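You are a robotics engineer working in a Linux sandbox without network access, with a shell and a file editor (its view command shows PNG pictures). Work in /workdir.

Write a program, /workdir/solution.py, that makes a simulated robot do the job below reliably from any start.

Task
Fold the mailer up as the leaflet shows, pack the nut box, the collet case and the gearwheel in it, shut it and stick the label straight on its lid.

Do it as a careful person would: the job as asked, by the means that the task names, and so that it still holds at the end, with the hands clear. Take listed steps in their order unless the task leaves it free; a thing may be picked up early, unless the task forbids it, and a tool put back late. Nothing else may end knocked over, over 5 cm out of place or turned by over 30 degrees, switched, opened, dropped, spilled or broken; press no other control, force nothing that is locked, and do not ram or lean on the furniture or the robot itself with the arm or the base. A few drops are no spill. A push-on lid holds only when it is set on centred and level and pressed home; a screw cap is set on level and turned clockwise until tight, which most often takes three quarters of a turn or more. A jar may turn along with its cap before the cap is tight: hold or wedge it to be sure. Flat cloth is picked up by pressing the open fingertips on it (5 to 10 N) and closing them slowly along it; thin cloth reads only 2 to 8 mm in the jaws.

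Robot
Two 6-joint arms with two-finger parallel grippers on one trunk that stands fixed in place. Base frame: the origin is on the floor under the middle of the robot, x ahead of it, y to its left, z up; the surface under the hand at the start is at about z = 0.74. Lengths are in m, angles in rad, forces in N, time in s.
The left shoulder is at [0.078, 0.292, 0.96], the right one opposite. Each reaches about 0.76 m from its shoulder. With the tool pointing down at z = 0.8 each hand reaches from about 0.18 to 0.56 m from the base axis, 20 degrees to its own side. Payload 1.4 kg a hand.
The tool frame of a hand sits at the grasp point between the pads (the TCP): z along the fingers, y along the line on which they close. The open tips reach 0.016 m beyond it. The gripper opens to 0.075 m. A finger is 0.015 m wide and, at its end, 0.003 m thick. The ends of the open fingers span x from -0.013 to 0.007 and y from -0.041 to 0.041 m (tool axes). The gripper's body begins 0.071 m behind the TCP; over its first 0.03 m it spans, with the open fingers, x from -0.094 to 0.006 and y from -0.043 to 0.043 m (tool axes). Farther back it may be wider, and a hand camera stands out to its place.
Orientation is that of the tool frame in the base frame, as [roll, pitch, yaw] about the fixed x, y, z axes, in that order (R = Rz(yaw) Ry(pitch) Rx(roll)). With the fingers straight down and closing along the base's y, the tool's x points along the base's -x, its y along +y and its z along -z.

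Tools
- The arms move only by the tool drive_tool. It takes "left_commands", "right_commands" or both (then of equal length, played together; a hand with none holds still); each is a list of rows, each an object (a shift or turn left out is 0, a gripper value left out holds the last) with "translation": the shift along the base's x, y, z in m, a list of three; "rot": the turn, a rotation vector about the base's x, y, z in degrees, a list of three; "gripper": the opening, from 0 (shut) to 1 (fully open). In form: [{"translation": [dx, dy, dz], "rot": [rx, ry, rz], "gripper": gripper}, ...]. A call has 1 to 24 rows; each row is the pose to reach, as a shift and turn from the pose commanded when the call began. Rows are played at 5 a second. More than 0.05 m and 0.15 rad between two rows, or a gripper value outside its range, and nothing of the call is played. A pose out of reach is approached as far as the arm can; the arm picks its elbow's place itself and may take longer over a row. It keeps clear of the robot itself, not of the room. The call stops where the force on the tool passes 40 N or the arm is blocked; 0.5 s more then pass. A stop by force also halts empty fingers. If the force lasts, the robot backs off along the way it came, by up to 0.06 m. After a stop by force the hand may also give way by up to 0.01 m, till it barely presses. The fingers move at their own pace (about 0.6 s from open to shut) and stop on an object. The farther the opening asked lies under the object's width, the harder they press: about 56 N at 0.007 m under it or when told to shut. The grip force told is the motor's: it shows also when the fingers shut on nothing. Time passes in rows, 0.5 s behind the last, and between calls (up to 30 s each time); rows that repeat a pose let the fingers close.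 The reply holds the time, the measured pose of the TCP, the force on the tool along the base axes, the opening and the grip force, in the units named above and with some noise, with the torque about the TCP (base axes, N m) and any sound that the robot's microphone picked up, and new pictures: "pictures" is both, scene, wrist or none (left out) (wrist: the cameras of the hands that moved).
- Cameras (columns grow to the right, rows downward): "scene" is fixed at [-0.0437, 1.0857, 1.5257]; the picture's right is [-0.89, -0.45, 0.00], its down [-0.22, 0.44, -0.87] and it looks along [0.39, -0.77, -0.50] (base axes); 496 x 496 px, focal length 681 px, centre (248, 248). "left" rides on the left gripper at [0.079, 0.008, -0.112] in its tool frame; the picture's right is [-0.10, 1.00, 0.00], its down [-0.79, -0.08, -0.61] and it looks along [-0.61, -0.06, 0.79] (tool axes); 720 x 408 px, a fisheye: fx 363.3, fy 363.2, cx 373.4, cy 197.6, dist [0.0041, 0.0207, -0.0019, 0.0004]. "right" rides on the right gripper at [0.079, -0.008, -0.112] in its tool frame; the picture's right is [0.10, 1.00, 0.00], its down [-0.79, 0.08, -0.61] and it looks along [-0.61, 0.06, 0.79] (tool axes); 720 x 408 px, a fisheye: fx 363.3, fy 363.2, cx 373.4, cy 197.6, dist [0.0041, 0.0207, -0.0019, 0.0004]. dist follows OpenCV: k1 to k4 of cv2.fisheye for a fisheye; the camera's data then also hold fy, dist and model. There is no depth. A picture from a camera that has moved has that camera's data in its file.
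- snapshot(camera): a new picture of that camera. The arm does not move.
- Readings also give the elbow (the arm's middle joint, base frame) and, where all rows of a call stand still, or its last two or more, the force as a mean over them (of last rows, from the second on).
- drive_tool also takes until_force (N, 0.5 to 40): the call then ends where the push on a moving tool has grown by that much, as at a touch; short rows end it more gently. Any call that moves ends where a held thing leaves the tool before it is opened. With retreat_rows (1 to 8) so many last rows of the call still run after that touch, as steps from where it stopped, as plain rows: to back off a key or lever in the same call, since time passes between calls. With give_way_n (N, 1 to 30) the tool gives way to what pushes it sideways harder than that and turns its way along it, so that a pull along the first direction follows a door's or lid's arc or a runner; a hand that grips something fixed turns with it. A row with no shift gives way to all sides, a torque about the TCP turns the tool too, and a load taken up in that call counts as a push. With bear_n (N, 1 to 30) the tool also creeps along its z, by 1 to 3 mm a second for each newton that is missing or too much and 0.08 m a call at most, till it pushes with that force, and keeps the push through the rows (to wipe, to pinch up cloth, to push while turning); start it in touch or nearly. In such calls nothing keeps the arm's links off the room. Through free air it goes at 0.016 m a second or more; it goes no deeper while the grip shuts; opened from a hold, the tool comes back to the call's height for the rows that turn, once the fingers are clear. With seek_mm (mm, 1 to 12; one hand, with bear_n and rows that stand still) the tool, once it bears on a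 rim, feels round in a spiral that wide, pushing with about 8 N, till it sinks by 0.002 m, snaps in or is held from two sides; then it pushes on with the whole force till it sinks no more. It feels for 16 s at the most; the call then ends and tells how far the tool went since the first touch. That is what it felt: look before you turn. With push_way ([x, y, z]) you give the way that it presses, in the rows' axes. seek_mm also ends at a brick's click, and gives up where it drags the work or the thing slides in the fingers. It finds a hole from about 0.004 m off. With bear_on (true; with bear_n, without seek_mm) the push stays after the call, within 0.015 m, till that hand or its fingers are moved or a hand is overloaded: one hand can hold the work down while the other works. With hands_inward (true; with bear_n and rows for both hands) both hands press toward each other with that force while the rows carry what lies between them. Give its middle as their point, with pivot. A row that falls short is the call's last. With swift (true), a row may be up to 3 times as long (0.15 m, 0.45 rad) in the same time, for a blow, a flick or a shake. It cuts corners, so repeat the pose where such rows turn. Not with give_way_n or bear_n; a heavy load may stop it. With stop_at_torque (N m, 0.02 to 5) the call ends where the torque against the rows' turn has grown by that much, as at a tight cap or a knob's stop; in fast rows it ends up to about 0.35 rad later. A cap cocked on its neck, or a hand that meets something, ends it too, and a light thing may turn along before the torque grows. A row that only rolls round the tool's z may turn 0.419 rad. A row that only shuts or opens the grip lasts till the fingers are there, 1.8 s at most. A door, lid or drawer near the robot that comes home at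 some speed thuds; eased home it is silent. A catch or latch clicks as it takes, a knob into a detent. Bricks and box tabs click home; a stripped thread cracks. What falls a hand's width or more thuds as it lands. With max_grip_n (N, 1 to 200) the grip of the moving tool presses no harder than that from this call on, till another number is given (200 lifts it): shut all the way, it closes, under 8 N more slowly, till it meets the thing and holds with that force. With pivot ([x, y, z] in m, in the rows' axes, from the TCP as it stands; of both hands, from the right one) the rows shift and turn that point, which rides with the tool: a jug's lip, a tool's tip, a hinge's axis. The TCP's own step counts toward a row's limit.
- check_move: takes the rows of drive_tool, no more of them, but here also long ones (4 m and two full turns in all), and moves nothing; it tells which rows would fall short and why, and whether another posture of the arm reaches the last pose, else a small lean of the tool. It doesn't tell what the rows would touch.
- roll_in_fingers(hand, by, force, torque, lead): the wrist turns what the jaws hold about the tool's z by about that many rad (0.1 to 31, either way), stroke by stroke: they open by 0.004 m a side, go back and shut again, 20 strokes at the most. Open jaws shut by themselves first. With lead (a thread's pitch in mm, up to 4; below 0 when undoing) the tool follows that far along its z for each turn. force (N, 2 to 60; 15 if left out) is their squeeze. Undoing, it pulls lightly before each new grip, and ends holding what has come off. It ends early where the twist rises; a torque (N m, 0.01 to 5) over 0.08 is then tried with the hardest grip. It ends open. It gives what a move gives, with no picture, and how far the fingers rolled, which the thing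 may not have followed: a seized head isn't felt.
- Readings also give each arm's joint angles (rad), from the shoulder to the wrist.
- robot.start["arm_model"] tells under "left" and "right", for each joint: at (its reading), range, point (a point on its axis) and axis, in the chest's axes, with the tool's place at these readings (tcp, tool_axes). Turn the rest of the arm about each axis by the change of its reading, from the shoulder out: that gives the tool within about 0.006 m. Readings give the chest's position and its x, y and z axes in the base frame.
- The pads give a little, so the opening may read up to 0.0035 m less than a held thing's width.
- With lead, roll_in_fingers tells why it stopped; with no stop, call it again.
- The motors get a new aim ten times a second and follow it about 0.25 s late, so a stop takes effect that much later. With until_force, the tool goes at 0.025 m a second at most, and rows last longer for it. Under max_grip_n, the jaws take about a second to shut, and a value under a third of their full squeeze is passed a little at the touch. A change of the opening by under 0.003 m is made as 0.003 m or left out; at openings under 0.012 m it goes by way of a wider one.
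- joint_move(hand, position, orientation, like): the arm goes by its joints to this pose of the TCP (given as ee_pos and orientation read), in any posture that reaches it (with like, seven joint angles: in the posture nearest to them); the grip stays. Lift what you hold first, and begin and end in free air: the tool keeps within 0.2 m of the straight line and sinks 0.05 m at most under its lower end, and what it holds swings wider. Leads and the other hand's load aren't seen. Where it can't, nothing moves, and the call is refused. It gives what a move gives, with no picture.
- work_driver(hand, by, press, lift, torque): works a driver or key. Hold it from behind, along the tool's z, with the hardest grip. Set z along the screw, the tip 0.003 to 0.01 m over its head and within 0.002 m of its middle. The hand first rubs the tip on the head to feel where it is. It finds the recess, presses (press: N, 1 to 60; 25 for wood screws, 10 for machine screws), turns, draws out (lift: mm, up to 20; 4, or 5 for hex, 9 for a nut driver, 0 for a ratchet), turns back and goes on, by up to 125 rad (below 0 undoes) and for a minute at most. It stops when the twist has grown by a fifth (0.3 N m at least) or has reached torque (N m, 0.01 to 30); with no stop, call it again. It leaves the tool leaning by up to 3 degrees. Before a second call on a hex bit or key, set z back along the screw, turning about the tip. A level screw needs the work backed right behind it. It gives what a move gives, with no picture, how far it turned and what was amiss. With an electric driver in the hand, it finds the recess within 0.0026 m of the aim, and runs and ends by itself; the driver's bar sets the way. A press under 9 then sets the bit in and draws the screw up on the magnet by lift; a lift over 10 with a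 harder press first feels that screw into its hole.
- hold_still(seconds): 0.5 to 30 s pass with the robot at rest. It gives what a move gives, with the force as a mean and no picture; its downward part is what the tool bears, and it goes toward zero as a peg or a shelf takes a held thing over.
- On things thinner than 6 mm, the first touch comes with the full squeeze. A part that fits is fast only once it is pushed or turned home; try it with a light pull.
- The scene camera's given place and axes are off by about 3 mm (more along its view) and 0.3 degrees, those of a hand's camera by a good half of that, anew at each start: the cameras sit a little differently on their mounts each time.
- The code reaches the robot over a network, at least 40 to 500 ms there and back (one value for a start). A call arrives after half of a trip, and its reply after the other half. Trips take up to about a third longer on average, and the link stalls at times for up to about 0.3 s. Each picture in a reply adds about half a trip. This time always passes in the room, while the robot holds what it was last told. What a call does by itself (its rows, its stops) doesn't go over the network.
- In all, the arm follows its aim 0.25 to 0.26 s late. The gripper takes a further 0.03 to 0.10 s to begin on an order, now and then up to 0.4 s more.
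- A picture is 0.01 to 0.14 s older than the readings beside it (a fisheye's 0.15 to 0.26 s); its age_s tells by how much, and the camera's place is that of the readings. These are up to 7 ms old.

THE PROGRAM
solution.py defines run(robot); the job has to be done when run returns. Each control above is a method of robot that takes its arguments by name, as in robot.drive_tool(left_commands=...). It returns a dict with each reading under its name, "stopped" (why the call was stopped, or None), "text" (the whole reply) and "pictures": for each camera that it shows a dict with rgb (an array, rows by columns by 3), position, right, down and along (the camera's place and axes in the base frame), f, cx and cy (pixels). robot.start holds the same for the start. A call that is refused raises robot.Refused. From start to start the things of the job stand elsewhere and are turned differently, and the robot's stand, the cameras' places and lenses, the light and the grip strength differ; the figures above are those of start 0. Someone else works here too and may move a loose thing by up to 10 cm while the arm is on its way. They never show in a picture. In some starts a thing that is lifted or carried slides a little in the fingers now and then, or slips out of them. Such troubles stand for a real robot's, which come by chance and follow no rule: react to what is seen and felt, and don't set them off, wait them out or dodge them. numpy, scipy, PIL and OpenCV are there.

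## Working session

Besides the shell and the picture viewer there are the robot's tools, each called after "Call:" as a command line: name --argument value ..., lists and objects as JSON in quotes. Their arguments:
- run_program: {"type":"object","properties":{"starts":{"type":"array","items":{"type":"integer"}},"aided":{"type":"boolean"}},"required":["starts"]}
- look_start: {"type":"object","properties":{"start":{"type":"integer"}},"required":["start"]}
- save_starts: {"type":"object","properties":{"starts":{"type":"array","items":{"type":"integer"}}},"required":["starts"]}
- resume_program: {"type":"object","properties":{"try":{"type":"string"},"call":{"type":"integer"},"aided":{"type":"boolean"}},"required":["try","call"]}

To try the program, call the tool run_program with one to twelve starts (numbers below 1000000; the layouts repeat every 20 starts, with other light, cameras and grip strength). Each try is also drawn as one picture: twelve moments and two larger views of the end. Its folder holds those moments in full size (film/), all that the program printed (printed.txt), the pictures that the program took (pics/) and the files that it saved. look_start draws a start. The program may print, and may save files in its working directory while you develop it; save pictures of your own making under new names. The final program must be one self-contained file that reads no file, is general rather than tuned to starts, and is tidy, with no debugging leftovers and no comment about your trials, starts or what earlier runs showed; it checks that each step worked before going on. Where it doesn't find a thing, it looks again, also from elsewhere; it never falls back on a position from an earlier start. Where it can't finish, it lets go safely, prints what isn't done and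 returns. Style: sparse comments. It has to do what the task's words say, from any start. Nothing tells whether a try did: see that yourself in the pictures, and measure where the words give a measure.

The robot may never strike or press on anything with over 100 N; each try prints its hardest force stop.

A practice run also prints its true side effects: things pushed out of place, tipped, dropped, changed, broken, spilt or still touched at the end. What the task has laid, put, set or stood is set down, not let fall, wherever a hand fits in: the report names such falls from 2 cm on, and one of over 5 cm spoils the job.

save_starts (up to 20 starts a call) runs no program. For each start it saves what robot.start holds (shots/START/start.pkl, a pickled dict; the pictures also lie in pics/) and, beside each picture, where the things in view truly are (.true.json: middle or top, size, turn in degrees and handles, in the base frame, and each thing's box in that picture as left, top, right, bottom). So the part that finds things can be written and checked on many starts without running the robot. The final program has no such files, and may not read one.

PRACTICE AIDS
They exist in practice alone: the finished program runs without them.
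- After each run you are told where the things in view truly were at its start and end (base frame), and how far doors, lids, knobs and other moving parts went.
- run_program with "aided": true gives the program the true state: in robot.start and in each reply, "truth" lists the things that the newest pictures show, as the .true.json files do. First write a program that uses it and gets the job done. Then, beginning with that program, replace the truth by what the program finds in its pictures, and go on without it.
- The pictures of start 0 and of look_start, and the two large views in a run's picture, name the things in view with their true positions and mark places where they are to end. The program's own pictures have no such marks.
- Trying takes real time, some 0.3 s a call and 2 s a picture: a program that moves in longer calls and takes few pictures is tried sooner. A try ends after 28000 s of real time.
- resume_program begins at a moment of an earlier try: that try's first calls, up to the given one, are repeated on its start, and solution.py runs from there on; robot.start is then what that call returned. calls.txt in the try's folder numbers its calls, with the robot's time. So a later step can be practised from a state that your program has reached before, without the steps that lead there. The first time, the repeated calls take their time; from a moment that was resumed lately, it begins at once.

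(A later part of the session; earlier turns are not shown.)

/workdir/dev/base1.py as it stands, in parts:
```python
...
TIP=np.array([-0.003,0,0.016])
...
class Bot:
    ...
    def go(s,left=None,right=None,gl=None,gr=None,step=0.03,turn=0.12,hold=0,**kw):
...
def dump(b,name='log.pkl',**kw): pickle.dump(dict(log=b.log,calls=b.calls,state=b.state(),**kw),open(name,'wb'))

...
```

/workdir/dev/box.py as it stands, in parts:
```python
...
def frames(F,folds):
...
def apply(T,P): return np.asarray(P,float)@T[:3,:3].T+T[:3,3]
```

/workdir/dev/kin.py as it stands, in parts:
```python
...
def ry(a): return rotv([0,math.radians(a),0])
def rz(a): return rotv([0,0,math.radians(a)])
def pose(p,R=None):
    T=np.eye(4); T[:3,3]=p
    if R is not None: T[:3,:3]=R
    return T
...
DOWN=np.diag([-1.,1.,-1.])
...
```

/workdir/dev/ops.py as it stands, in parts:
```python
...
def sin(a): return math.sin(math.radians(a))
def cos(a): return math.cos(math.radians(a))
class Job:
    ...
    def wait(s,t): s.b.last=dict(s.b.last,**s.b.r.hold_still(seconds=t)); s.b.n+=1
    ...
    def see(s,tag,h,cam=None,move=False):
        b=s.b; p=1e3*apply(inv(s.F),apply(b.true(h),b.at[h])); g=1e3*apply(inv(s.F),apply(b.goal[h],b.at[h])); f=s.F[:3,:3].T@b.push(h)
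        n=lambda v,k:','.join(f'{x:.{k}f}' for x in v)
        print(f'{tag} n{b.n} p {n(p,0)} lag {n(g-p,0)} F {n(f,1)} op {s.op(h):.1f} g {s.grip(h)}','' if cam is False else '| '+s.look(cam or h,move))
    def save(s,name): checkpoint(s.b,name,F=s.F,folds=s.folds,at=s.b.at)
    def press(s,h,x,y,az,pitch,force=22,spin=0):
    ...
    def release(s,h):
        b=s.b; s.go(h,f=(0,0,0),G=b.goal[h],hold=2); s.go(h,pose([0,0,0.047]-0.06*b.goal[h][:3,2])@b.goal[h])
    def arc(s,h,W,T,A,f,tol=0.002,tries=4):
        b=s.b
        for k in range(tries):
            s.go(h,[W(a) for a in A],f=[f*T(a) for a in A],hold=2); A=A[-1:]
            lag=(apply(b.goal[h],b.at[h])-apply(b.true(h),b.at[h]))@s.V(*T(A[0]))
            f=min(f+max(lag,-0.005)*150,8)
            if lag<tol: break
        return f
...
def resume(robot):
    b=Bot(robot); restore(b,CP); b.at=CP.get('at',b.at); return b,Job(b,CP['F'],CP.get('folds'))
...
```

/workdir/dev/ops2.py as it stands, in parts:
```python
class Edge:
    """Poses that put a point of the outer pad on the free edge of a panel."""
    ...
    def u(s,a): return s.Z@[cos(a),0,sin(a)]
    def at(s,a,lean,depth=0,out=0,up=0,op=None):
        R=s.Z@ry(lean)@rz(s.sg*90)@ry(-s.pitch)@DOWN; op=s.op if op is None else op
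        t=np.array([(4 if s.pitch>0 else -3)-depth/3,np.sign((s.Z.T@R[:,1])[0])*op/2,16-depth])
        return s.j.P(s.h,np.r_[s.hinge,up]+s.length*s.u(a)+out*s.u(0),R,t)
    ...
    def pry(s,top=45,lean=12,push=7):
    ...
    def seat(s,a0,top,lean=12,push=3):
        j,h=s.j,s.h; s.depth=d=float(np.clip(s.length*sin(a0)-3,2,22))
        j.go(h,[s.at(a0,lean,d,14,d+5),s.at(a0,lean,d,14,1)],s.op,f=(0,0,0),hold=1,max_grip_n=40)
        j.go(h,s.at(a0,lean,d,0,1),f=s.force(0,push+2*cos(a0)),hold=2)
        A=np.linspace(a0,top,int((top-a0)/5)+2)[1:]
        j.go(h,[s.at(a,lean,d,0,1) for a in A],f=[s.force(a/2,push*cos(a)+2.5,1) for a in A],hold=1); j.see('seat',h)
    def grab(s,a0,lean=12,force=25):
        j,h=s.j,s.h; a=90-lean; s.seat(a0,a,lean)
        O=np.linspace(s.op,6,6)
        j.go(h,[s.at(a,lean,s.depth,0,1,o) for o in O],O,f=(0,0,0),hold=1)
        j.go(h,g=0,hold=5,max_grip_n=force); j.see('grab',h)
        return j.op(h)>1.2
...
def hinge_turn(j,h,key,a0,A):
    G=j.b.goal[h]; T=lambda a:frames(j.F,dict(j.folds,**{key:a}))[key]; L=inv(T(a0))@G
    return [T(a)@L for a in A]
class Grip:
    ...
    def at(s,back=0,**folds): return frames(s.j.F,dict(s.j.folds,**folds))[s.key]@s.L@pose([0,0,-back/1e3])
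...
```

View /workdir/start0/pics/000_scene.png

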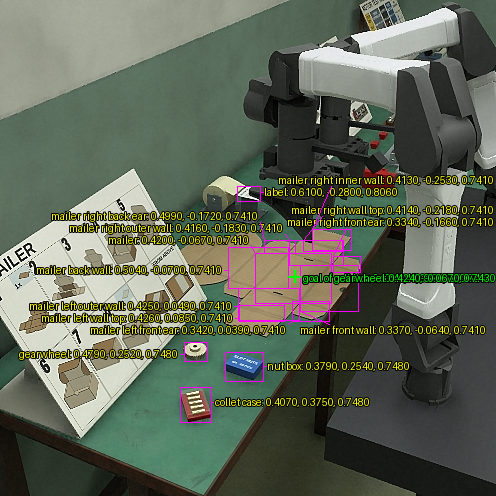

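```bash
cd /workdir/dev; cat cam.py flat.py clear.py srch.py an8.py m.py pr; ls ../runs/051_start9 ../runs/051_start9/pics | head -60
```

```text
def cam_pose(p):
    R=np.array([p['right'],p['down'],p['along']],float).T
    u,_,vt=np.linalg.svd(R)
    return pose(p['position'],u@vt)
def project(p,X,C):
    Y=(np.asarray(X,float)-C[:3,3])@C[:3,:3]
    if p.get('model')=='fisheye':
        r=np.hypot(Y[...,0],Y[...,1])+1e-12; t=np.arctan2(r,Y[...,2]); k=p['dist']; t2=t*t
        d=t*(1+t2*(k[0]+t2*(k[1]+t2*(k[2]+t2*k[3]))))/r
        return np.stack([p['cx']+p['f']*d*Y[...,0],p['cy']+p['fy']*d*Y[...,1]],-1)
    z=np.maximum(Y[...,2],1e-3)
    return np.stack([p['cx']+p['f']*Y[...,0]/z,p['cy']+p['f']*Y[...,1]/z],-1)
def rays(p,uv,C):
    uv=np.asarray(uv,float)
    x=(uv[...,0]-p['cx'])/p['f']; y=(uv[...,1]-p['cy'])/p.get('fy',p['f'])
    if p.get('model')=='fisheye':
        d=np.hypot(x,y)+1e-12; t=d.copy(); k=p['dist']
        for _ in range(8):
            t2=t*t; t=d/(1+t2*(k[0]+t2*(k[1]+t2*(k[2]+t2*k[3]))))
        v=np.stack([np.sin(t)*x/d,np.sin(t)*y/d,np.cos(t)],-1)
    else:
        v=np.stack([x,y,np.ones_like(x)],-1); v/=np.linalg.norm(v,axis=-1,keepdims=True)
    return v@C[:3,:3].T
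def on_plane(p,uv,C,z):
    v=rays(p,uv,C); return C[:3,3]+v*((z-C[2,3])/v[...,2])[...,None]
def top_view(p,C,F,x0,x1,y0,y1,res):
    X,Y=np.meshgrid(np.arange(x1,x0,-res),np.arange(y1,y0,-res),indexing='ij')
    P=np.stack([X,Y,0*X],-1)@F[:3,:3].T+F[:3,3]
    uv=project(p,P,C).astype(np.float32)
    return cv2.remap(p['rgb'],uv[...,0],uv[...,1],cv2.INTER_CUBIC)
HALF=np.array([(-116.5,10),(-116.5,80),(-114.5,80),(-112,105),(-99,128),(-57,128),(-53,128),(-53,148.3),(-49,148.3),(-46.5,218.1),(46.5,218.1),(49,148.3),(53,148.3),(53,128),(57,128),(99,128),(112,105),(114.5,80),(118.5,76),(121,83),(128,97),(141,113),(157,125),(165,128),(190,128),(209,72.5),(215.5,72.5),(215.5,68),(258,68),(266,65),(272,59),(275,50),(275,0)])*1e-3
def outline(step=0.005):
    P=[];N=[]
    for sg in(1,-1):
        for a,b in zip(HALF[:-1],HALF[1:]):
            L=np.linalg.norm(b-a)
            if L<0.011: continue
            t=(b-a)/L; n=np.array([-t[1],t[0]])
            for u in np.linspace(0.003,L-0.003,max(2,int(L/step))):
                P.append((a+t*u)*[1,sg]); N.append(n*[1,sg])
    return np.array(P),np.array(N)
def cardness(rgb):
    f=cv2.GaussianBlur(rgb.astype(np.float32),(0,0),0.7)
    return (f[...,0]-f[...,1])/(f.sum(-1)+30), f.sum(-1)/3
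def fit_flat(p,C,F,it=(40,25,15,10,6,4,3,3)):
    P,N=outline(); P3=np.c_[P,np.full(len(P),0.0005)]@F[:3,:3].T+F[:3,3]; N3=np.c_[N,0*N[:,0]]@F[:3,:3].T
    f=cv2.GaussianBlur(p['rgb'].astype(np.float32),(0,0),0.7); H,W=f.shape[:2]
    card=f[...,0]-f[...,1]; br=f.sum(-1)/3
    C=C.copy()
    for w in it:
        uv=project(p,P3,C); T3=np.cross([0,0,1],N3); t=project(p,P3+1e-3*T3,C)-uv; n=np.c_[t[:,1],-t[:,0]]; n/=np.linalg.norm(n,axis=1)[:,None]
        n*=np.sign(((project(p,P3+1e-3*N3,C)-uv)*n).sum(1))[:,None]
        s=np.arange(-w-3,w+3.1,0.5); Q=(uv[:,None]+s[None,:,None]*n[:,None]).astype(np.float32)
        v=cv2.remap(card,Q[...,0],Q[...,1],cv2.INTER_LINEAR); b=cv2.remap(br,Q[...,0],Q[...,1],cv2.INTER_LINEAR)
        g=v[:,:-4]-v[:,4:]; ss=s[2:-2]
        k=np.clip(g[:,4:-4].argmax(1)+4,5,len(ss)-6); i=np.arange(len(k))
        wg=np.maximum(np.stack([g[i,k+j] for j in range(-4,5)],1)-0.4*g[i,k][:,None],0)+1e-9
        d=ss[k]+0.5*(wg*np.arange(-4,5)).sum(1)/wg.sum(1)
        ok=(g[i,k]>15)&(v[i,k+6]<-15)&(v[i,k-2]>5)&(uv[:,0]>4)&(uv[:,0]<W-5)&(uv[:,1]>4)&(uv[:,1]<H-5)
        tg=uv+d[:,None]*n
        for _ in range(3):
            u0=project(p,P3,C); r=((tg-u0)*n).sum(1); Jm=[]
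            for j in range(6):
                e=np.zeros(6); e[j]=1e-5
                Jm.append(((project(p,P3,C@pose(e[:3],rotv(e[3:])))-u0)*n).sum(1)/1e-5)
            Jm=np.array(Jm).T; wt=ok/(1+(r/(0.25*w))**2)
            Hs=Jm.T@(Jm*wt[:,None])
            e=np.linalg.solve(Hs+np.diag([1e4*w]*3+[1e3*w]*3),Jm.T@(wt*r)); C=C@pose(e[:3],rotv(e[3:]))
    return C,r,ok,uv,Hs
from scipy.spatial import ConvexHull
import itertools
def _box(x,y,z): return np.array(list(itertools.product(x,y,z)),float)
def _cyl(c,r,z): return np.array([(c+r*math.cos(a),r*math.sin(a),k) for a in np.arange(8)*math.pi/4+math.pi/8 for k in z])
class Cvx:
    def __init__(s,name,V,step=0.007):
        s.name=name; s.V=np.array(V)/1e3; H=ConvexHull(s.V); s.E=np.unique(np.round(H.equations,6),axis=0); P=[]
        for t in H.simplices:
            a,b,c=s.V[t]; n=int(max(np.linalg.norm(a-b),np.linalg.norm(a-c),np.linalg.norm(b-c))/step)+1
            P+=[a+(b-a)*i/n+(c-a)*j/n for i in range(n+1) for j in range(n+1-i)]
        P=np.array(P); s.P=P[np.unique(np.round(P/step*1.5),axis=0,return_index=True)[1]]; s.P=np.r_[s.P,s.V]
    def d(s,P): return (P@s.E[:,:3].T+s.E[:,3]).max(1)
def _fing(sg):
    sec=lambda z,x,t:[(a,sg*b,z) for a in(x,4) for b in(0,t)]
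    return [Cvx('tip',sec(16,-9,3)+sec(0,-22,6),0.004),Cvx('fing',sec(0,-22,6)+sec(-20,-42,10),0.005),Cvx('fing2',sec(-20,-42,10)+sec(-44,-75,17)),Cvx('root',_box((-97,5),(0,sg*29),(-62,-44)))]
FING={sg:_fing(sg) for sg in(1,-1)}
BODY=[Cvx('rail',_box((-94,8),(-44,44),(-84,-58))),Cvx('motor',np.r_[_cyl(-44,33,(-84,-175)),_box((-94,-75),(-15,15),(-84,-108))],0.01),Cvx('stalk',_box((-15,80),(-12,12),(-135,-118)),0.01),Cvx('cam',_box((66,100),(-22,22),(-136,-102))),Cvx('wrist',_box((-84,-4),(-45,45),(-275,-175)),0.015)]
def pieces(T,op): return [(c,T@pose([0,sg*op/2,0])) for sg in(1,-1) for c in FING[sg]]+[(c,T) for c in BODY]
def cloud(pc): return np.concatenate([apply(T,c.P) for c,T in pc])
def dist(pc,P,skip=()):
    best=(9,None,0)
    for c,T in pc:
        if c.name in skip: continue
        d=c.d(apply(inv(T),P)); i=d.argmin()
        if d[i]<best[0]: best=(d[i],c.name,i)
    return best
def _grid(poly):
    g=np.array(list(itertools.product(np.arange(-0.3,0.3,0.006),repeat=2)),np.float32); pl=poly[:,:2].astype(np.float32)
    lo,hi=pl.min(0),pl.max(0); g=g[((g>=lo)&(g<=hi)).all(1)]
    g=[p for p in g if cv2.pointPolygonTest(pl,(float(p[0]),float(p[1])),False)>0]
    for a,b in zip(pl,np.roll(pl,1,0)): g+=list(np.linspace(a,b,int(np.linalg.norm(a-b)/0.004)+2))
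    return np.c_[np.array(g),np.full(len(g),0.0015)]
GRID={k:_grid(v[3]) for k,v in PANELS.items()}
def envs(lx,ly):
    X,Y=lx*1e3,ly*1e3
    return [Cvx('table',_box((X-320,X+200),(-900,900),(700,740)),1),Cvx('slab',_box((-200,120),(-380,380),(835,895)),1),
      Cvx('label',_box((X-43,X+43),(Y-30,Y+30),(800,808)),1),Cvx('post',_box((X+5,X+50),(Y-32,Y+32),(740,806)),1),Cvx('disp',np.r_[_box((X+65,X+148),(Y-42,Y+42),(740,800)),_box((X+85,X+125),(Y-35,Y+35),(740,822))],1),
      Cvx('leaflet',[(X-25,Y+y,740) for y in(365,785)]+[(X+168,Y+y,z) for y in(365,785) for z in(740,1005)]+[(X+110,Y+y,1005) for y in(365,785)],1)]
def margin(ch,T,q):
    q,e=ch.ik(T,q,80)
    m=np.minimum(q-ch.lim[:,0],ch.lim[:,1]-q)*[1,1,1,1,1,1]; m[2]=min(m[2],2.85-q[2])
    return (m.min() if e<5e-4 else -e*10),int(m.argmin()),q
def draw(items,name='a.png',c=(0.35,0,0.82),sc=1100,W=470):
    out=[]
    for ax in([[0,-1,0],[-1,0,0]],[[0,-1,0],[0,0,-1]],[[1,0,0],[0,0,-1]]):
        im=np.full((W,W,3),255,np.uint8); px=lambda P:np.int32((np.asarray(P)-c)@np.array(ax).T*sc+W/2)
        for P,col,hull in items:
            u=px(P); cv2.polylines(im,[cv2.convexHull(u) if hull else u],True,col,1,cv2.LINE_AA)
        out.append(im)
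    return np.hstack(out)
def scene_items(F,folds,hands,env=[]):
    T=frames(F,folds); it=[(apply(T[k],v[3]),(190,120,30),0) for k,v in PANELS.items()]+[(c.V,(0,150,0),1) for c in env]
    for h,(G,op) in hands.items(): it+=[(apply(T,c.V),(200,0,0) if h=='left' else (0,0,200),1) for c,T in pieces(G,op)]
    return it
def report(F,folds,hands,env,skip=('tip',),Q={}):
    T=frames(F,folds); names=np.concatenate([[k]*len(g) for k,g in GRID.items()]); B=np.concatenate([apply(T[k],g) for k,g in GRID.items()])
    pc={h:pieces(*v) for h,v in hands.items()}; o={}
    for h in pc:
        d,n,i=dist(pc[h],B,skip); o[h[0]+'box']=(d*1e3-1.5,f'{n}-{names[i]}')
        P=cloud([c for c in pc[h] if c[0].name not in('tip','fing')]); d,n,i=dist([(c,np.eye(4)) for c in env],P); o[h[0]+'env']=(d*1e3,n)
        m,j,q=margin(CH[h],hands[h][0],Q.get(h,CH[h].q0)); o[h[0]+'ik']=(math.degrees(m),f'j{j+1}')
    if len(pc)==2:
        d,n,i=dist(pc['left'],cloud(pc['right'])); o['hh']=(d*1e3,n)
    return o
def show(o): return ' '.join(f'{k} {v[0]:.0f}({v[1]})' for k,v in o.items())
__name__='x'
exec(open('lay.py').read())
from scipy.optimize import minimize
def sin(a): return math.sin(math.radians(a))
def cos(a): return math.cos(math.radians(a))
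def world(lx,ly,xc=0.345,dy=0.215):
    F=pose([xc,ly+dy,0.74]); env=envs(lx,ly)+[Cvx('items',_box((xc*1e3-110,xc*1e3+150),((ly+dy)*1e3+235,(ly+dy)*1e3+480),(740,758)),1)]
    return F,env
def ori(az,p,sp,roll=0): return rz(az)@ry(-p)@rx(roll)@rz(sp)@DOWN
def cloudof(F,folds,keys=None):
    T=frames(F,folds); K=[k for k in GRID if keys is None or k in keys]
    return np.concatenate([[k]*len(GRID[k][::2]) for k in K]),np.concatenate([apply(T[k],GRID[k][::2]) for k in K])
def body(T,ch,q):
    _,P,A=ch.fk(q,True); w=P[4]
    return (w[0]-0.185) if abs(w[1])<0.36 else 0.1
def score(h,T,op,B,names,env,skip=('tip',)):
    pc=pieces(T,op); d,n,i=dist(pc,B,skip); o={'box':(d*1e3-1.5,f'{n}-{names[i]}')}
    P=np.concatenate([apply(Tk,c.P[::3]) for c,Tk in pc if c.name not in('tip','fing')]+[apply(Tk,c.V) for c,Tk in pc if c.name not in('tip','fing')]); d,n,i=dist([(c,np.eye(4)) for c in env],P); o['env']=(d*1e3,n)
    m,j,q=margin(CH[h],T,CH[h].q0); o['ik']=(math.degrees(m),f'j{j+1}'); o['body']=(body(T,CH[h],q)*1e3,'')
    return o
exec(open('srch.py').read())
for h,sg,n in(('right',-1,'R'),('left',1,'L')):
  for w in(0,40,90,135):
    folds={'front':80,'back':84,'innerR':46,'innerL':46,'back ear'+n:w}; res=[]
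    W=[world(0.46,-0.18,0.32),world(0.56,-0.38)]; C=[cloudof(F,folds,[k for k in GRID if k!='back ear'+n]) for F,_ in W]
    pl=np.array([0.0515+0.035,sg*(0.080+(0.040 if w<90 else 0.036)),-0.003])
    for az in(0,20,40,60,80,100):
      for p in(0,15,30,45,58):
        for sp in(-90,-60,-30,0,30,60,90):
          if p==0 and az not in(0,100): continue
          R=ori(-sg*az,p,-sg*sp); Te=frames(np.eye(4),folds)['back ear'+n]; d=Te[:3,:3].T@R[:,2]
          if d[2]<-0.45: continue
          sc=[]
          for (F,env),(names,B) in zip(W,C):
            T=pose(apply(F@Te,pl)-R@TIP,R); o=score(h,T,0,B,names,env); sc.append(min((v[0],k+':'+v[1]) for k,v in o.items()))
            if sc[-1][0]<0: break
          res.append((min(sc),az,p,sp))
    res.sort(reverse=True); print(h,w,[f'{r[1]},{r[2]},{r[3]}: {r[0][0]:.0f} {r[0][1]}' for r in res[:5]],flush=True)
import sys,cv2,numpy as np
# m.py out cols scale files...
out,cols,sc=sys.argv[1],int(sys.argv[2]),float(sys.argv[3])
ims=[]
for f in sys.argv[4:]:
    im=cv2.imread(f)
    if im is None: continue
    im=cv2.resize(im,None,fx=sc,fy=sc,interpolation=cv2.INTER_CUBIC if sc>1 else cv2.INTER_AREA)
    cv2.putText(im,f.split('/')[-1][:-4],(4,14),0,0.5,(0,255,255),1); ims.append(im)
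H=max(i.shape[0] for i in ims);W=max(i.shape[1] for i in ims)
rows=(len(ims)+cols-1)//cols
o=np.zeros((rows*H,cols*W,3),np.uint8)
for k,i in enumerate(ims): o[k//cols*H:k//cols*H+i.shape[0],k%cols*W:k%cols*W+i.shape[1]]=i
cv2.imwrite(out,o)
#!/bin/bash
# short view of the newest run's print-out
d=$(ls -d /workdir/runs/*/ | tail -1); echo $d; sed 's/ rot \[[^]]*\]//; s/  */ /g; s/\[ /[/g' $d/printed.txt
../runs/051_start9:
calls.txt
cp_c.pkl
cp_d.pkl
film
film.png
log.pkl
pics
printed.txt
solution.py

../runs/051_start9/pics:
128_scene.json
128_scene.png
130_scene.json
130_scene.png
132_scene.json
132_scene.png
134_scene.json
134_scene.png
136_scene.json
136_scene.png
138_scene.json
138_scene.png
140_scene.json
140_scene.png
142_scene.json
142_scene.png
144_scene.json
144_scene.png
146_scene.json
146_scene.png
```

```bash
cd /workdir; ls -t v | head -80; cat runs/051_start9/printed.txt | cut -c1-260
```

```text
a.png
disp.png
b.png
scenes1.png
scenes0.png
hold [-0.7, 0.0, 19.0] n97 p -4,174,5 lag 4,-4,2 F 0.3,0.0,-19.6 op 0.0 g 28.3 
CHECKPOINT c 97
behind n99 p 236,16,159 lag -1,-1,-2 F -0.1,-0.0,-0.3 op 0.0 g 23.8 | M [0.348, -0.042, 0.742] -3 0 back 40 wingR 52
 half n101 p 129,16,213 lag -3,-1,-5 F -1.1,-0.0,-0.8 op 0.0 g 23.7 | M [0.348, -0.042, 0.741] -3 0 back 67 lid 5 wingR 52
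 up n103 p 13,13,216 lag 0,2,2 F -1.0,0.2,0.4 op 0.0 g 23.7 | M [0.348, -0.042, 0.742] -3 0 back 96 flap 2 lid 8 wingR 52
 (192, 110) n105 p -19,13,182 lag 5,2,-0 F -0.9,0.3,-0.6 op 0.0 g 24.1 | M [0.348, -0.042, 0.742] -3 0 back 106 flap 2 lid 8 wingL -2 wingR 52
 (105, 112) n107 p 3,13,98 lag 10,2,1 F -0.3,-0.1,-0.1 op 0.0 g 23.8 | M [0.348, -0.042, 0.742] -3 0 back 115 lid 6 wingL -3 wingR 52
 (97, 125) n109 p -8,14,80 lag 4,1,1 F -0.8,-0.1,-0.7 op 0.0 g 23.0 | M [0.348, -0.042, 0.741] -3 0 back 125 lid 5 wingR 52
 (57, 120) n111 p 16,14,54 lag 7,1,-3 F -0.8,0.1,-2.0 op 0.0 g 23.5 | M [0.348, -0.042, 0.741] -3 0 back 124 lid 3 wingR 52
 f 2.3 n113 p 4,13,45 lag 8,2,-2 F -0.9,0.2,-3.0 op 0.0 g 23.5 | M [0.348, -0.042, 0.741] -3 0 back 136 beL -2 lid 3 wingR 52
held n115 p 4,13,45 lag 9,2,-2 F -0.9,0.2,-3.0 op 0.0 g 23.9 | M [0.348, -0.042, 0.741] -3 0 back 136 beL -2 lid 3 wingR 52
rest n117 p 101,15,230 lag -1,0,2 F 0.1,-0.1,0.5 op 0.0 g 23.7 | M [0.348, -0.042, 0.742] -3 0 back 120 lid 3 wingL 3
CHECKPOINT d 118
```

View /workdir/runs/051_start9/pics/146_scene.png

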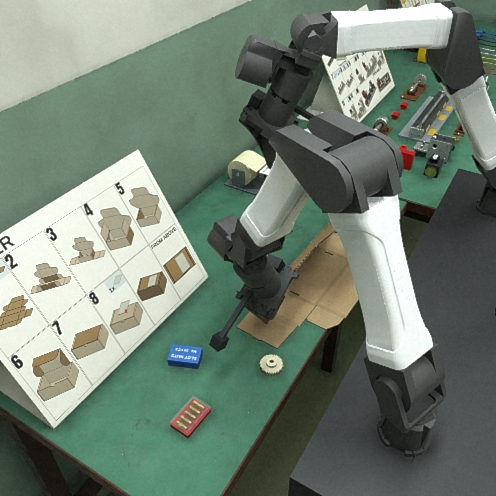

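```bash
cd /workdir/dev; for f in e5 e6 e7 e9; do echo "== $f"; cat $f.py; done; cat lay.py | head -30; cat tools.py | head; tail -n 30 ../runs/028_start9/solution.py
```

```text
== e5
def run(robot):
    b=Bot(robot); rng=np.random.default_rng(1); out=[]
    b.go(left=aim([0.3,0.25,0.88],-30,10),right=aim([0.3,-0.25,0.88],30,10),gl=0,gr=0,hold=2)
    q={h:b.ch[h].ik(b.cmd[h],b.q(h))[0] for h in HANDS}; q0=dict(q)
    for k in range(70):
        P={}
        sc=[0.06,0.01,0.004,0.02][k%4]
        for h in HANDS:
            qn=q[h]+sc*rng.normal(size=6)*[1,1,1,2,2,2]-0.2*(q[h]-q0[h])*(k%4==0)
            P[h]=[b.ch[h].fk(q[h]+(qn-q[h])*u) for u in([.25,.5,.75,1,1] if k%8<4 else [.25,.5,.75,1])]; q[h]=qn
        b.path(P); out.append({h:(q[h],b.ch[h].ik(b.read(h),q[h])[0],b.last[h+'_wrist_force']) for h in HANDS})
    pickle.dump(out,open('fric.pkl','wb'))
== e6
def run(robot):
    b=Bot(robot); restore(b,CP); j=Job(b,CP['F']); h='right'
    for G in(aim([0.47,-0.28,0.86],0,25),aim([0.47,-0.28,0.82],0,70),aim([0.52,-0.20,0.86],-45,35),aim([0.5,-0.38,0.84],45,45)):
        b.go(right=G,hold=2,pictures='wrist')
    b.go(right=aim([0.35,-0.25,0.9],0,0))
    def P(h,y,z,x=0):
        sg=SIDE[h]; R=rx(sg*6)@DOWN; return j.P(h,(x,sg*y,z),R,np.array([-3,-sg*39,16]))
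    b.go(left=[P('left',70,50),P('left',70,6)],right=[P('right',70,50),P('right',70,6)],gl=1,gr=1,hold=1)
    b.go(left=P('left',70,3),right=P('right',70,3),fl=(0,0,-4),fr=(0,0,-4),hold=2); j.see('on','left'); j.see('on','right')
    b.go(left=P('left',77,3),right=P('right',77,3),fl=j.V(0,3,-4),fr=j.V(0,-3,-4),hold=3,ramp=3); j.see('slide','left'); j.see('slide','right')
    b.go(left=P('left',77,0),right=P('right',77,0),fl=j.V(0,5,-3),fr=j.V(0,-5,-3),hold=3,ramp=3); j.see('slide','left'); j.see('slide','right')
    j.F=pose([0.345,-0.06,0.74])
    b.go(left=P('left',77,0),right=P('right',77,0),step=0.008,hold=3); j.see('moved','left'); j.see('moved','right')
    b.go(left=P('left',77,0),right=P('right',77,0),fl=(0,0,0),fr=(0,0,0),hold=2); b.go(left=P('left',77,50),right=P('right',77,50),hold=2); j.see('up','left')
    dump(b)
== e7
def run(robot):
    b=Bot(robot); h='right'
    def ok(G,show=False):
        A=b.cmd[h]; r=robot.check_move(right_commands=[{'translation':(G[:3,3]-A[:3,3]).tolist(),'rot':np.degrees(logr(G[:3,:3]@A[:3,:3].T)).tolist()}])
        if show: print(r)
        return 'body' not in r['text'], r['text']
    b.go(right=aim([0.33,-0.15,0.80],90),hold=1)
    ok(aim([0.18,-0.15,0.80],90),True); ok(aim([0.3,-0.15,0.80],90),True)
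    for yaw,pitch,tilt in[(90,0,0),(90,0,10),(90,0,20),(90,30,0),(0,0,0),(45,0,0)]:
        o=f'{yaw} {pitch} {tilt}:'
        for y,z in[(0,0.745),(-0.13,0.745),(-0.25,0.745),(-0.13,0.8),(-0.13,0.9)]:
            lo,hi=0.12,0.32; why=''
            for _ in range(6):
                m=(lo+hi)/2; G=aim([m,y,z],yaw,pitch); G=pose([m,y,z],ry(tilt))@pose([-m,-y,-z])@G; t=ok(G)[1]
                if 'short' in t or 'body' in t: lo=m; why='b' if 'body' in t else 'j'
                else: hi=m
            o+=f' {hi:.3f}{why}'
        print(o)
== e9
def zfold(j,h,G0,top=134,lam=42):
    b=j.b; L0=inv(j.F)@G0
    def W(a):
        l=lam*math.tanh(a/lam*1.1)
        return j.F@frames(np.eye(4),{'back':a,'lid':l-a})['lid']@L0
    T=lambda a:np.array([-sin(a),0,cos(a)])
    for A in([2,5,8,12,16,20],np.arange(25,61,5.),np.arange(65,101,5.),np.arange(105,121,5.)):
        j.go(h,[W(a) for a in A],f=[(1.0+a/90)*T(a) for a in A],hold=1); j.see(f' {A[-1]:.0f}',h)
        if j.op(h)<1: return
    f=j.arc(h,W,T,[125,130,top],2.6); j.see(f'f {f:.1f}',h); j.wait(8); j.see('held',h,'scene')
    j.go(h,[W(a) for a in(125,115,105,95,85)],f=[(0,0,0)],hold=1); j.see('back',h)
    j.go(h,g=50,hold=2); j.go(h,pose(-0.05*b.goal[h][:3,2])@b.goal[h],hold=1); j.see('rest',h,move=True)
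def run(robot):
    b,j=resume(robot); h='right'
    b.at[h]=TIP; G=j.A(172,-73,25,0,12)
    j.go(h,[j.A(172,-66,40,0,15),G],20,f=(0,0,0),hold=1)
    j.go(h,g=0,hold=5,max_grip_n=25); j.see('pinch',h)
    j.release('left'); j.press("left",-15,40,-90,38,16)
    j.save('p')
    if j.op(h)>1: zfold(j,h,G)
    j.save('b'); dump(b)
exec(open('/workdir/dev/tools.py').read())
exec(open('/workdir/dev/flat.py').read())
L={}
for s in range(20):
    d={}
    for f in glob.glob(f'/workdir/shots/{s}/pics/*.true.json'):
        j=json.load(open(f)); j=j if isinstance(j,list) else j.get('things',j)
        for t in j: d[t['name']]=t
    L[s]=d
if __name__=='__main__':
    print(L[9]['leaflet'],L[0]['label'],L[0]['gearwheel'])
    out=np.full((4*330,5*330,3),255,np.uint8)
    for s,d in L.items():
        im=out[s//5*330:s//5*330+330,s%5*330:s%5*330+330]
        px=lambda P:np.int32(np.c_[165-(np.array(P)[:,1]-0.05)*300,300-np.array(P)[:,0]*330])
        def box(t,c):
            R=rz(t['yaw'])[:2,:2]; z=t['size']; P=np.array([[1,1],[1,-1],[-1,-1],[-1,1]])*np.array(z[:2])/2@R.T+t['centre'][:2]; cv2.polylines(im,[px(P)],True,c,1)
        for k,c in(('nut box',(0,0,255)),('collet case',(255,0,0)),('gearwheel',(150,150,0)),('label',(0,0,0)),('leaflet',(0,150,0))):
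            if k in d: box(d[k],c)
        if 'mailer' in d:
            m=d['mailer']; P=np.r_[HALF,HALF[::-1]*[1,-1]]@rz(m['yaw']+90)[:2,:2].T+m['centre'][:2]; cv2.polylines(im,[px(P)],True,(160,100,30),1)
        if 'label' in d:
            for x in(-0.32,0.13): cv2.polylines(im,[px([[d['label']['centre'][0]+x,0.6],[d['label']['centre'][0]+x,-0.5]])],False,(120,120,120),1)
        for y in(0.3,-0.3): cv2.circle(im,px([[0.06,y]])[0],4,(0,0,0),-1)
        cv2.circle(im,px([[0.35,0]])[0],2,(255,0,255),-1)
        cv2.putText(im,str(s),(4,14),0,0.5,(0,0,0),1)
        print(s,*[f"{k[:6]} {np.round(d[k]['centre'][:2],2)} {d[k]['yaw']:.0f}" if k in d else '-' for k in('mailer','label','leaflet')])
    save('a.png',out)
import json,pickle,glob,sys
exec(open('/workdir/dev/kin.py').read()); exec(open('/workdir/dev/cam.py').read())
np.set_printoptions(suppress=True,precision=4,linewidth=200)
def load(f):
    p=json.load(open(f[:-4]+'.json')); p['rgb']=cv2.imread(f)[...,::-1].copy(); return p
def save(n,im): cv2.imwrite('/workdir/v/'+n,np.ascontiguousarray(im[...,::-1]))
S0=pickle.load(open('/workdir/shots/0/start.pkl','rb'))
CH={h:Chain(S0['arm_model'][h],np.array(S0['chest position'])) for h in('left','right')}
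exec(open('/workdir/dev/box.py').read()); exec(open('/workdir/dev/clear.py').read())
TIP=np.array([-0.003,0,0.016])
        b=s.b; s.go(h,f=(0,0,0),G=b.goal[h],hold=2); s.go(h,pose([0,0,up])@b.goal[h],hold=1)
    def P(s,h,p,R,t):
        s.b.at[h]=np.array(t)/1e3; return s.F@pose((np.array(p,float)-R@t)/1e3,R)
    def arc(s,h,W,T,A,f,tol=0.002,tries=4):
        b=s.b
        for k in range(tries):
            s.go(h,[W(a) for a in A],f=[f*T(a) for a in A],hold=2); A=A[-1:]
            lag=(apply(b.goal[h],b.at[h])-apply(b.true(h),b.at[h]))@s.V(*T(A[0]))
            f=min(f+max(lag,-0.005)*150,8)
            if lag<tol: break
        return f
    def wait(s,t):
        s.b.last=dict(s.b.last,**s.b.r.hold_still(seconds=t)); s.b.n+=1
import pickle,base64
CP=pickle.loads(base64.b64decode(b'gASVVAYAAAAAAAB9lCiMA2NtZJR9lCiMBGxlZnSUjBZudW1weS5fY29yZS5tdWx0aWFycmF5lIwMX3JlY29uc3RydWN0lJOUjAVudW1weZSMB25kYXJyYXmUk5RLAIWUQwFilIeUUpQoSwFLBEsEhpRoB4wFZHR5cGWUk5SMAmY4lImIh5RSlChLA4wBPJROTk5K/////0r/////SwB0lGKJQ4DgztiO3JvOv+yzeGuH8O4/ErBCM+jjtr/5oA05EmvUP3O+W+vbhOw/uREhCdJLxz+YlRAG35bav3TbiiG55qg/+PRyb6yq2L/eC1Xes+rGv5ylBRp09+y/a5fdL+W65T8AAAAAAAAAAAAAAAAAAAAAAAAAAAAAAAAAAAAAAADwP5R0lGKMBXJpZ2h0lGgGaAlLAIWUaAuHlFKUKEsBSwRLBIaUaBOJQ4D4x02Dy1+0PxI7fTm8Lem/TrQ9S5yV4790tRX7y+7VP1SCx8Qh2e+/6XT/5sHhuL/AaHJ2mEpyv4NRSZ2AJsK/GMDpOjKorL8yYb73u4DjP0hyr2SFTum/zqrP1Vbs6T8AAAAAAAAAAAAAAAAAAAAAAAAAAAAAAAAAAAAAAADwP5R0lGJ1jAJkcZR9lChoA2gGaAlLAIWUaAuHlFKUKEsBSwaFlGgQjAJmOJSJiIeUUpQoSwNoFE5OTkr/////Sv////9LAHSUYolDMDmZ7HgxQIq/Dx6VZtRRkb+WQLBiTc+YP/bYyDea9na/teT7a4Uhnb/nH4cOiYxWP5R0lGJoGGgGaAlLAIWUaAuHlFKUKEsBSwaFlGgniUMwqkpvlmcUhz+A7vCjMhCOPxaCIBSIdYy/LaEO/aO1jz+6/jFzHCKpP/A/ejDTeZM/lHSUYnWMBW1vdW50lH2UKGgDaAZoCUsAhZRoC4eUUpQoSwFLBEsEhpRoJ4lDgFwcP63//+8/36BO2mveQT/XG20G02IbvwhoUmHWAlA/54B8A3TeQb/DA9Kv///vP8sL5cT2DgO/5GTi9GL0Rb+/HWo0fmEbP8EhGgScFgM/9jK3/P//7z/IceEEiRdevwAAAAAAAAAAAAAAAAAAAAAAAAAAAAAAAAAAAAAAAPA/lHSUYmgYaAZoCUsAhZRoC4eUUpQoSwFLBEsEhpRoJ4lDgElLrvr//+8/vhBOnHCfA7946iXbWckhv337eugSRSi/3s0VOWuxAz/Db/v5/v/vP3o6k9bdLFA/AJeopywyYj/omhDiG8ghP/hA+EzjLFC/oPJq9f7/7z/J6Z9mKutcPwAAAAAAAAAAAAAAAAAAAAAAAAAAAAAAAAAAAAAAAPA/lHSUYnWMBGdvYWyUfZQoaANoBmgJSwCFlGgLh5RSlChLAUsESwSGlGgTiUOAYBKyOJYfs7+eeg2kKNLvP2ESsjiWH7M/7+FCjxXC2D/HmJI/NIDmP7atmL5nC7s/yJiSPzSA5r8yi9NtPpObv8w7f2aeoOa/AAAAAAAAAADLO39mnqDmv9yt/fYXRug/AAAAAAAAAAAAAAAAAAAAAAAAAAAAAAAAAAAAAAAA8D+UdJRiaBhoBmgJSwCFlGgLh5RSlChLAUsESwSGlG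gTiUOAszZ5MJOeuj9Z0kpsHTfpv89NZ8Vka+O/qbn0iGP31T+n/buhltPvv6hutV8TP7W/40YWev0JsL+aJW/jOcbCv6pEQdrXVFC/mC50jc+F4z8CU1PA0FrpvyYLdl+45+k/AAAAAAAAAAAAAAAAAAAAAAAAAAAAAAAAAAAAAAAA8D+UdJRidYwBZpR9lChoA2gGaAlLAIWUaAuHlFKUKEsBSwOFlGgTiUMYAAAAAAAAAAAAAAAAAAAAAP///////zPAlHSUYmgYaAZoCUsAhZRoC4eUUpQoSwFLA4WUaBOJQxgAAAAAAAAAAAAAAAAAAAAAAAAAAAAAAACUdJRidYwBbpRLH4wBRpRoBmgJSwCFlGgLh5RSlChLAUsESwSGlGgniUOAnnoNpCjS7z+mrZi+Zwu7vwAAAAAAAAAACvBFgNcy2D+mrZi+Zwu7P556DaQo0u8/AAAAAAAAAACkeC6J1Cy2vwAAAAAAAAAAAAAAAAAAAAD+///////vP65H4XoUruc/AAAAAAAAAAAAAAAAAAAAAAAAAAAAAAAAAAAAAAAA8D+UdJRidS4='))
def run(robot):
    b=Bot(robot); restore(b,CP); j=Job(b,CP['F']); h='right'
    R=ry(-8)@rz(90)@ry(-20)@DOWN; t=np.array([-3,34*np.sign(-R[0,1]),16])
    def W(a,r=50,dz=0): return j.P(h,(-51.5-r*math.cos(math.radians(a)),-40,1.5+r*math.sin(math.radians(a))+dz),R,t)
    T=lambda a:np.array([math.sin(math.radians(a)),0,math.cos(math.radians(a))])
    j.go(h,[W(0,72,50),W(0,72,5)],68,hold=1,max_grip_n=40)
    j.go(h,W(12,65,-10),f=(6,0,0),hold=2,ramp=3)
    A=np.arange(18,80,6.)
    j.go(h,[W(a,65,-12) for a in A],f=[(3*math.cos(math.radians(a))+3.5,0,-0.5*math.sin(math.radians(2*a))) for a in A],hold=1)
    f=3
    for wait in 5,10,15,30:
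        f=j.arc(h,W,T,[90,110,120,132],f); j.wait(wait); j.see(f'f {f:.1f} {wait}',h)
        j.go(h,[W(a,50) for a in(110,80,60)],f=(0,0,0),hold=6,ramp=1); j.see('rest',h)
    j.go(h,W(70,110),hold=2)
    j.release('left'); j.see('rest','left'); j.wait(30); j.see('rest','left'); checkpoint(b,'b',F=j.F)
```

```bash
cd /workdir/dev; cat > ops3.py <<'EOF'
def front_wall(j):
    b=j.b; h='right'
    j.press('left',25,70,-90,38)
    Edge(j,h,(-51.5,-25),180,65,8).pry()
    e=Edge(j,h,(-51.5,-48),180,65,26,op=60); e.seat(max(j.folds.get('front',0),7),78,lean=8)
    e.length=50; W=lambda a:e.at(a,8); T=lambda a:e.u(a+90)
    f=j.arc(h,W,T,[90,110,120,132],3); j.see(f'f {f:.1f}',h); j.wait(8)
    j.go(h,[W(a) for a in(110,85,68)],f=(0,0,0),hold=2,ramp=1)
    j.go(h,e.at(68,8,0,0,70),hold=1); j.see('rest',h,move=True)
    j.release('left')
def wing_lift(j):
    b=j.b; h='right'
    j.go(h,j.A(100,-160,130,0,15),30)
    j.press('left',150,10,-70,32)
    e=Edge(j,h,(178,-72.5),-90,55.5,15); e.pry(); e.grab(max(j.folds.get('wingR',0),8))
    j.go(h,hinge_turn(j,h,'wingR',78,[90]),hold=1)
    j.release('left'); j.press('left',-3,45,-90,35,16); b.at[h]=TIP
    j.go(h,g=16,hold=2); j.go(h,j.A(175,-72.5,16,0,14),hold=1); j.go(h,g=0,hold=5,max_grip_n=7); j.see('wing',h)
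    def W(a):
        p=apply(frames(np.eye(4),{'back':a})['back'],[0.175,-0.0725,0.025])*1e3
        return j.P(h,p,ry(-(14+28*min(a,80)/80))@DOWN,np.array([-3,0,8.]))
    T=lambda a:np.array([-sin(a),0,cos(a)])
    for A in([2,5,8,12,16,20,25,30],np.arange(35,91,5.)):
        j.go(h,[W(a) for a in A],f=[(1.5+a/60)*T(a) for a in A],hold=1)
    j.see(' top',h); j.wait(5)
    j.go(h,[W(a) for a in(80,70,60,55)],f=[(0,0,0)],hold=1)
    j.go(h,g=50,hold=2); j.go(h,pose(-0.06*b.goal[h][:3,2])@b.goal[h],hold=1); j.see('rest',h,move=True)
    j.release('left')
def hook(j):
    b=j.b; h='right'; a=j.folds['back']; y=5
    j.press('left',0,188,-90,38,20)
    def P(r,t,yaw,p,d=0): return j.P(h,(51.5+r*cos(t),y,1.5+r*sin(t)),rz(yaw)@ry(-p)@DOWN,np.array([4,0,16.-d]))
    T=lambda a:np.array([-sin(a),0,cos(a)])
    j.go(h,[P(235,a+25,20,38),P(242,a+5,20,38)],0,max_grip_n=20); j.go(h,P(240,a,20,34,28),hold=1)
    A=np.linspace(a,100,9); W=[P(222-(t-a)/20,t,20-(t-a)/4,np.interp(t,[a,75,100],[32,20,4]),28) for t in A]
    j.go(h,W,f=[0.9*T(t) for t in A],step=0.03,hold=1); j.see(' up',h,'scene')
    Ws=[(192,110),(150,108),(105,112),(97,125),(75,122),(57,120)]
    j.go(h,[P(r,t,0,0) for r,t in Ws],f=1.8*T(120),ramp=3,step=0.012,hold=1)
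    f=j.arc(h,lambda t:P(57,t,0,0),T,[125,130,133],3); j.see(f' f {f:.1f}',h,'scene')
    j.wait(8)
    j.go(h,[P(58,115,0,0),P(65,95,0,0),P(90,80,0,0),P(130,70,0,5),P(190,66,0,15),P(250,68,10,25)],f=[(0,0,0)],step=0.02,hold=1); j.see('rest',h,'scene')
EOF
cat > e12.py <<'EOF'
def run(robot):
    b,j=resume(robot)
    front_wall(j); j.save('b')
    wing_lift(j); j.save('c')
    hook(j)
    j.save('d'); dump(b)
EOF
sed -i 's/ops2.py cp.py/ops2.py ops3.py cp.py/' mk; ./mk ../runs/036_start9/cp_a.pkl e12.py
```

```text
(no output)
```

Call:
resume_program --try "036_start9" --call 44 --aided true

```text
start 9: the program ran to its end; ended at 225 s after 78 calls; force stops 0; side effects: spares box left inner is still touched; picture: runs/052_start9/film.png
truly, at the start (base frame, m): mailer middle [0.38, -0.086, 0.741], turned -84.0 degrees; nut box middle [0.446, 0.284, 0.748], turned 22.0 degrees; mailer inside top [0.384, -0.085, 0.743], turned -84.0 degrees; collet case middle [0.367, 0.377, 0.748], turned -94.0 degrees; gearwheel middle [0.304, 0.219, 0.748], turned -131.0 degrees; label middle [0.56, -0.28, 0.806], turned -90.0 degrees; mailer left inner wall middle [0.36, 0.1, 0.741], turned to -0.0 degrees (shut 90.0, open 0.0); mailer front wall middle [0.296, -0.095, 0.741], turned to 0.0 degrees (shut 90.0, open 0.0); mailer left wall top middle [0.364, 0.065, 0.741], turned to -0.0 degrees (shut 90.0, open 0.0); mailer left front ear middle [0.287, 0.007, 0.741], turned to -0.0 degrees (shut 90.0, open 0.0); mailer left outer wall middle [0.367, 0.03, 0.741], turned to -0.0 degrees (shut 90.0, open 0.0); mailer right front ear middle [0.308, -0.197, 0.741], turned to -0.0 degrees (shut 90.0, open 0.0); mailer left back ear middle [0.451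, 0.025, 0.741], turned to 0.0 degrees (shut 90.0, open 0.0); mailer right outer wall middle [0.392, -0.201, 0.741], turned to -0.0 degrees (shut 90.0, open 0.0); mailer back wall middle [0.463, -0.077, 0.741], turned to -0.0 degrees (shut 90.0, open 0.0); leaflet middle [0.634, 0.293, 0.873], turned -91.0 degrees
truly, at the end (base frame, m): mailer middle [0.353, -0.044, 0.742], turned -91.0 degrees; nut box middle [0.446, 0.284, 0.748], turned 22.0 degrees; mailer inside top [0.357, -0.045, 0.743], turned -91.0 degrees; collet case middle [0.367, 0.377, 0.748], turned -94.0 degrees; gearwheel middle [0.304, 0.219, 0.748], turned -131.0 degrees; label middle [0.56, -0.28, 0.806], turned -90.0 degrees; mailer left inner wall middle [0.356, 0.142, 0.741], turned to 0.1 degrees (shut 90.0, open 0.0); mailer left wall top middle [0.356, 0.107, 0.741], turned to -0.1 degrees (shut 90.0, open 0.0); mailer tuck flap middle [0.441, -0.046, 0.932], turned to 1.5 degrees (shut 90.0, open 0.0); mailer left outer wall middle [0.355, 0.072, 0.741], turned to -0.0 degrees (shut 90.0, open 0.0); mailer left back ear middle [0.413, 0.057, 0.772], turned to -1.4 degrees (shut 90.0, open 0.0); mailer left front ear middle [0.294, 0.059, 0.771], turned to -0.2 degrees (shut 90.0, open 0.0); mailer lid middle [0.427, -0.046, 0.854], turned to 1.3 degrees (shut 90.0, open 0.0); mailer left lid wing middle [0.428, 0.05, 0.854], turned to 0.8 degrees (shut 90.0, open 0.0); mailer right lid wing middle [0.408, -0.134, 0.857], turned to 47.3 degrees (shut 90.0, open 0.0); mailer back wall middle [0.411, -0.045, 0.773], turned to 78.1 degrees (shut 90.0, open 0.0)
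truly, parts that move: mailer left inner wall turns from 90 (shut) to 0 (open) degrees: -0 at the start, -0 to 0.1 on the way, 0.1 at the end; mailer front wall turns from 90 (shut) to 0 (open) degrees: 0 at the start, 0 to 127.1 on the way, 72.1 at the end; mailer left wall top turns from 90 (shut) to 0 (open) degrees: -0 at the start, -0.1 to -0 on the way, -0.1 at the end; mailer left front ear turns from 90 (shut) to 0 (open) degrees: -0 at the start, -0.2 to 1.2 on the way, -0.2 at the end; mailer left outer wall turns from 90 (shut) to 0 (open) degrees: -0 at the start, -0 to 3.1 on the way, -0 at the end; mailer right front ear turns from 90 (shut) to 0 (open) degrees: -0 at the start, -0 to -0 on the way, -0 at the end; mailer left back ear turns from 90 (shut) to 0 (open) degrees: 0 at the start, -1.8 to 2.8 on the way, -1.4 at the end; mailer right outer wall turns from 90 (shut) to 0 (open) degrees: -0 at the start, -0 to -0 on the way, 0 at the end
hold [-0.4, 0.7, 22.2] n47 p 19,76,5 lag 6,-6,4 F 0.5,-0.5,-22.2 op 0.0 g 29.1 
contact n51 p -114,-18,-4 lag -3,-7,4 F 5.5,3.4,-0.2 op 40.8 g 2.4 
top n52 p -96,-10,42 lag -1,-15,4 F 5.5,2.3,2.1 op 40.8 g 2.1 | M [0.352, -0.042, 0.746] -1 3 beL 3 front 41 outerL 3 wingL 2
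rest n56 p -125,-24,26 lag -1,-1,-1 F 0.1,-0.1,-0.5 op 40.5 g 0.0 | M [0.352, -0.042, 0.742] -1 0 front 19
seat n60 p -61,-35,69 lag -4,-13,-4 F 2.5,-0.3,0.6 op 60.5 g 0.6 | M [0.354, -0.043, 0.745] 0 2 beL 2 front 78 outerL 2
f 3.1 n62 p -16,-42,41 lag -2,-6,-4 F 2.2,-0.5,-3.1 op 60.5 g 1.4 | M [0.356, -0.044, 0.741] 1 0 front 127
rest n66 p -71,-50,115 lag 1,2,2 F 0.1,-0.4,0.8 op 60.4 g 0.0 | M [0.356, -0.044, 0.742] 1 0 front 75
CHECKPOINT b 69
hold [-0.9, -0.1, 22.6] n73 p 143,16,3 lag 7,-6,4 F 0.7,-0.4,-22.4 op 0.0 g 28.9 
contact n77 p 171,-124,-3 lag 7,-4,3 F -0.7,6.6,-5.6 op 40.6 g 2.6 
top n78 p 158,-76,34 lag 20,-35,5 F 0.0,1.0,-1.2 op 40.1 g 0.1 | M [0.356, -0.044, 0.742] 1 0 wingR 10
rest n81 p 179,-136,24 lag -1,-2,-2 F 0.4,0.2,-0.8 op 40.1 g 0.1 | M [0.356, -0.044, 0.742] 1 0 wingR 10
seat n85 p 174,-76,53 lag 4,-8,2 F -0.3,1.8,-0.5 op 40.1 g 0.7 | M [0.356, -0.044, 0.742] 1 0 wingR 87
grab n88 p 175,-86,51 lag 3,2,4 F 0.2,0.3,0.9 op 2.2 g 25.0 | M [0.356, -0.044, 0.742] 1 0 wingR 79
hold [-0.9, -0.1, 17.0] n95 p -6,49,7 lag 3,-4,1 F 0.5,-0.8,-17.0 op 0.0 g 29.4 
wing n98 p 175,-73,19 lag 0,1,-1 F -0.1,0.0,-0.2 op 2.7 g 8.4 | M [0.356, -0.044, 0.741] 1 0 front 74 wingR 90
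 top n101 p 30,-73,126 lag -2,0,-1 F -3.3,-0.2,0.2 op 2.7 g 8.1 | M [0.353, -0.044, 0.741] -1 0 back 81 flap -4 front 74 lid 2 wingR 88
rest n106 p 71,-73,167 lag -1,0,-0 F -0.4,0.0,0.2 op 50.2 g 0.1 | M [0.353, -0.044, 0.741] -1 0 back 40 front 74 wingR 51
CHECKPOINT c 109
hold [-0.2, -0.7, 19.6] n112 p -4,193,6 lag 4,-5,3 F 0.4,-0.5,-20.3 op 0.0 g 28.9 
 up n115 p 15,6,215 lag -1,-1,2 F -0.7,0.1,0.4 op 0.0 g 24.9 | M [0.353, -0.044, 0.742] -1 0 back 96 flap 2 lid 8 wingR 51
 f 2.3 n118 p 5,2,45 lag 8,3,-2 F -1.3,0.2,-3.0 op 0.0 g 24.8 | M [0.353, -0.044, 0.741] -1 0 back 136 front 72 wingR 48
rest n121 p 145,4,231 lag -0,1,3 F -0.4,-0.2,0.7 op 0.0 g 25.4 | M [0.353, -0.044, 0.742] -1 0 back 78 wingR 47
CHECKPOINT d 122
```

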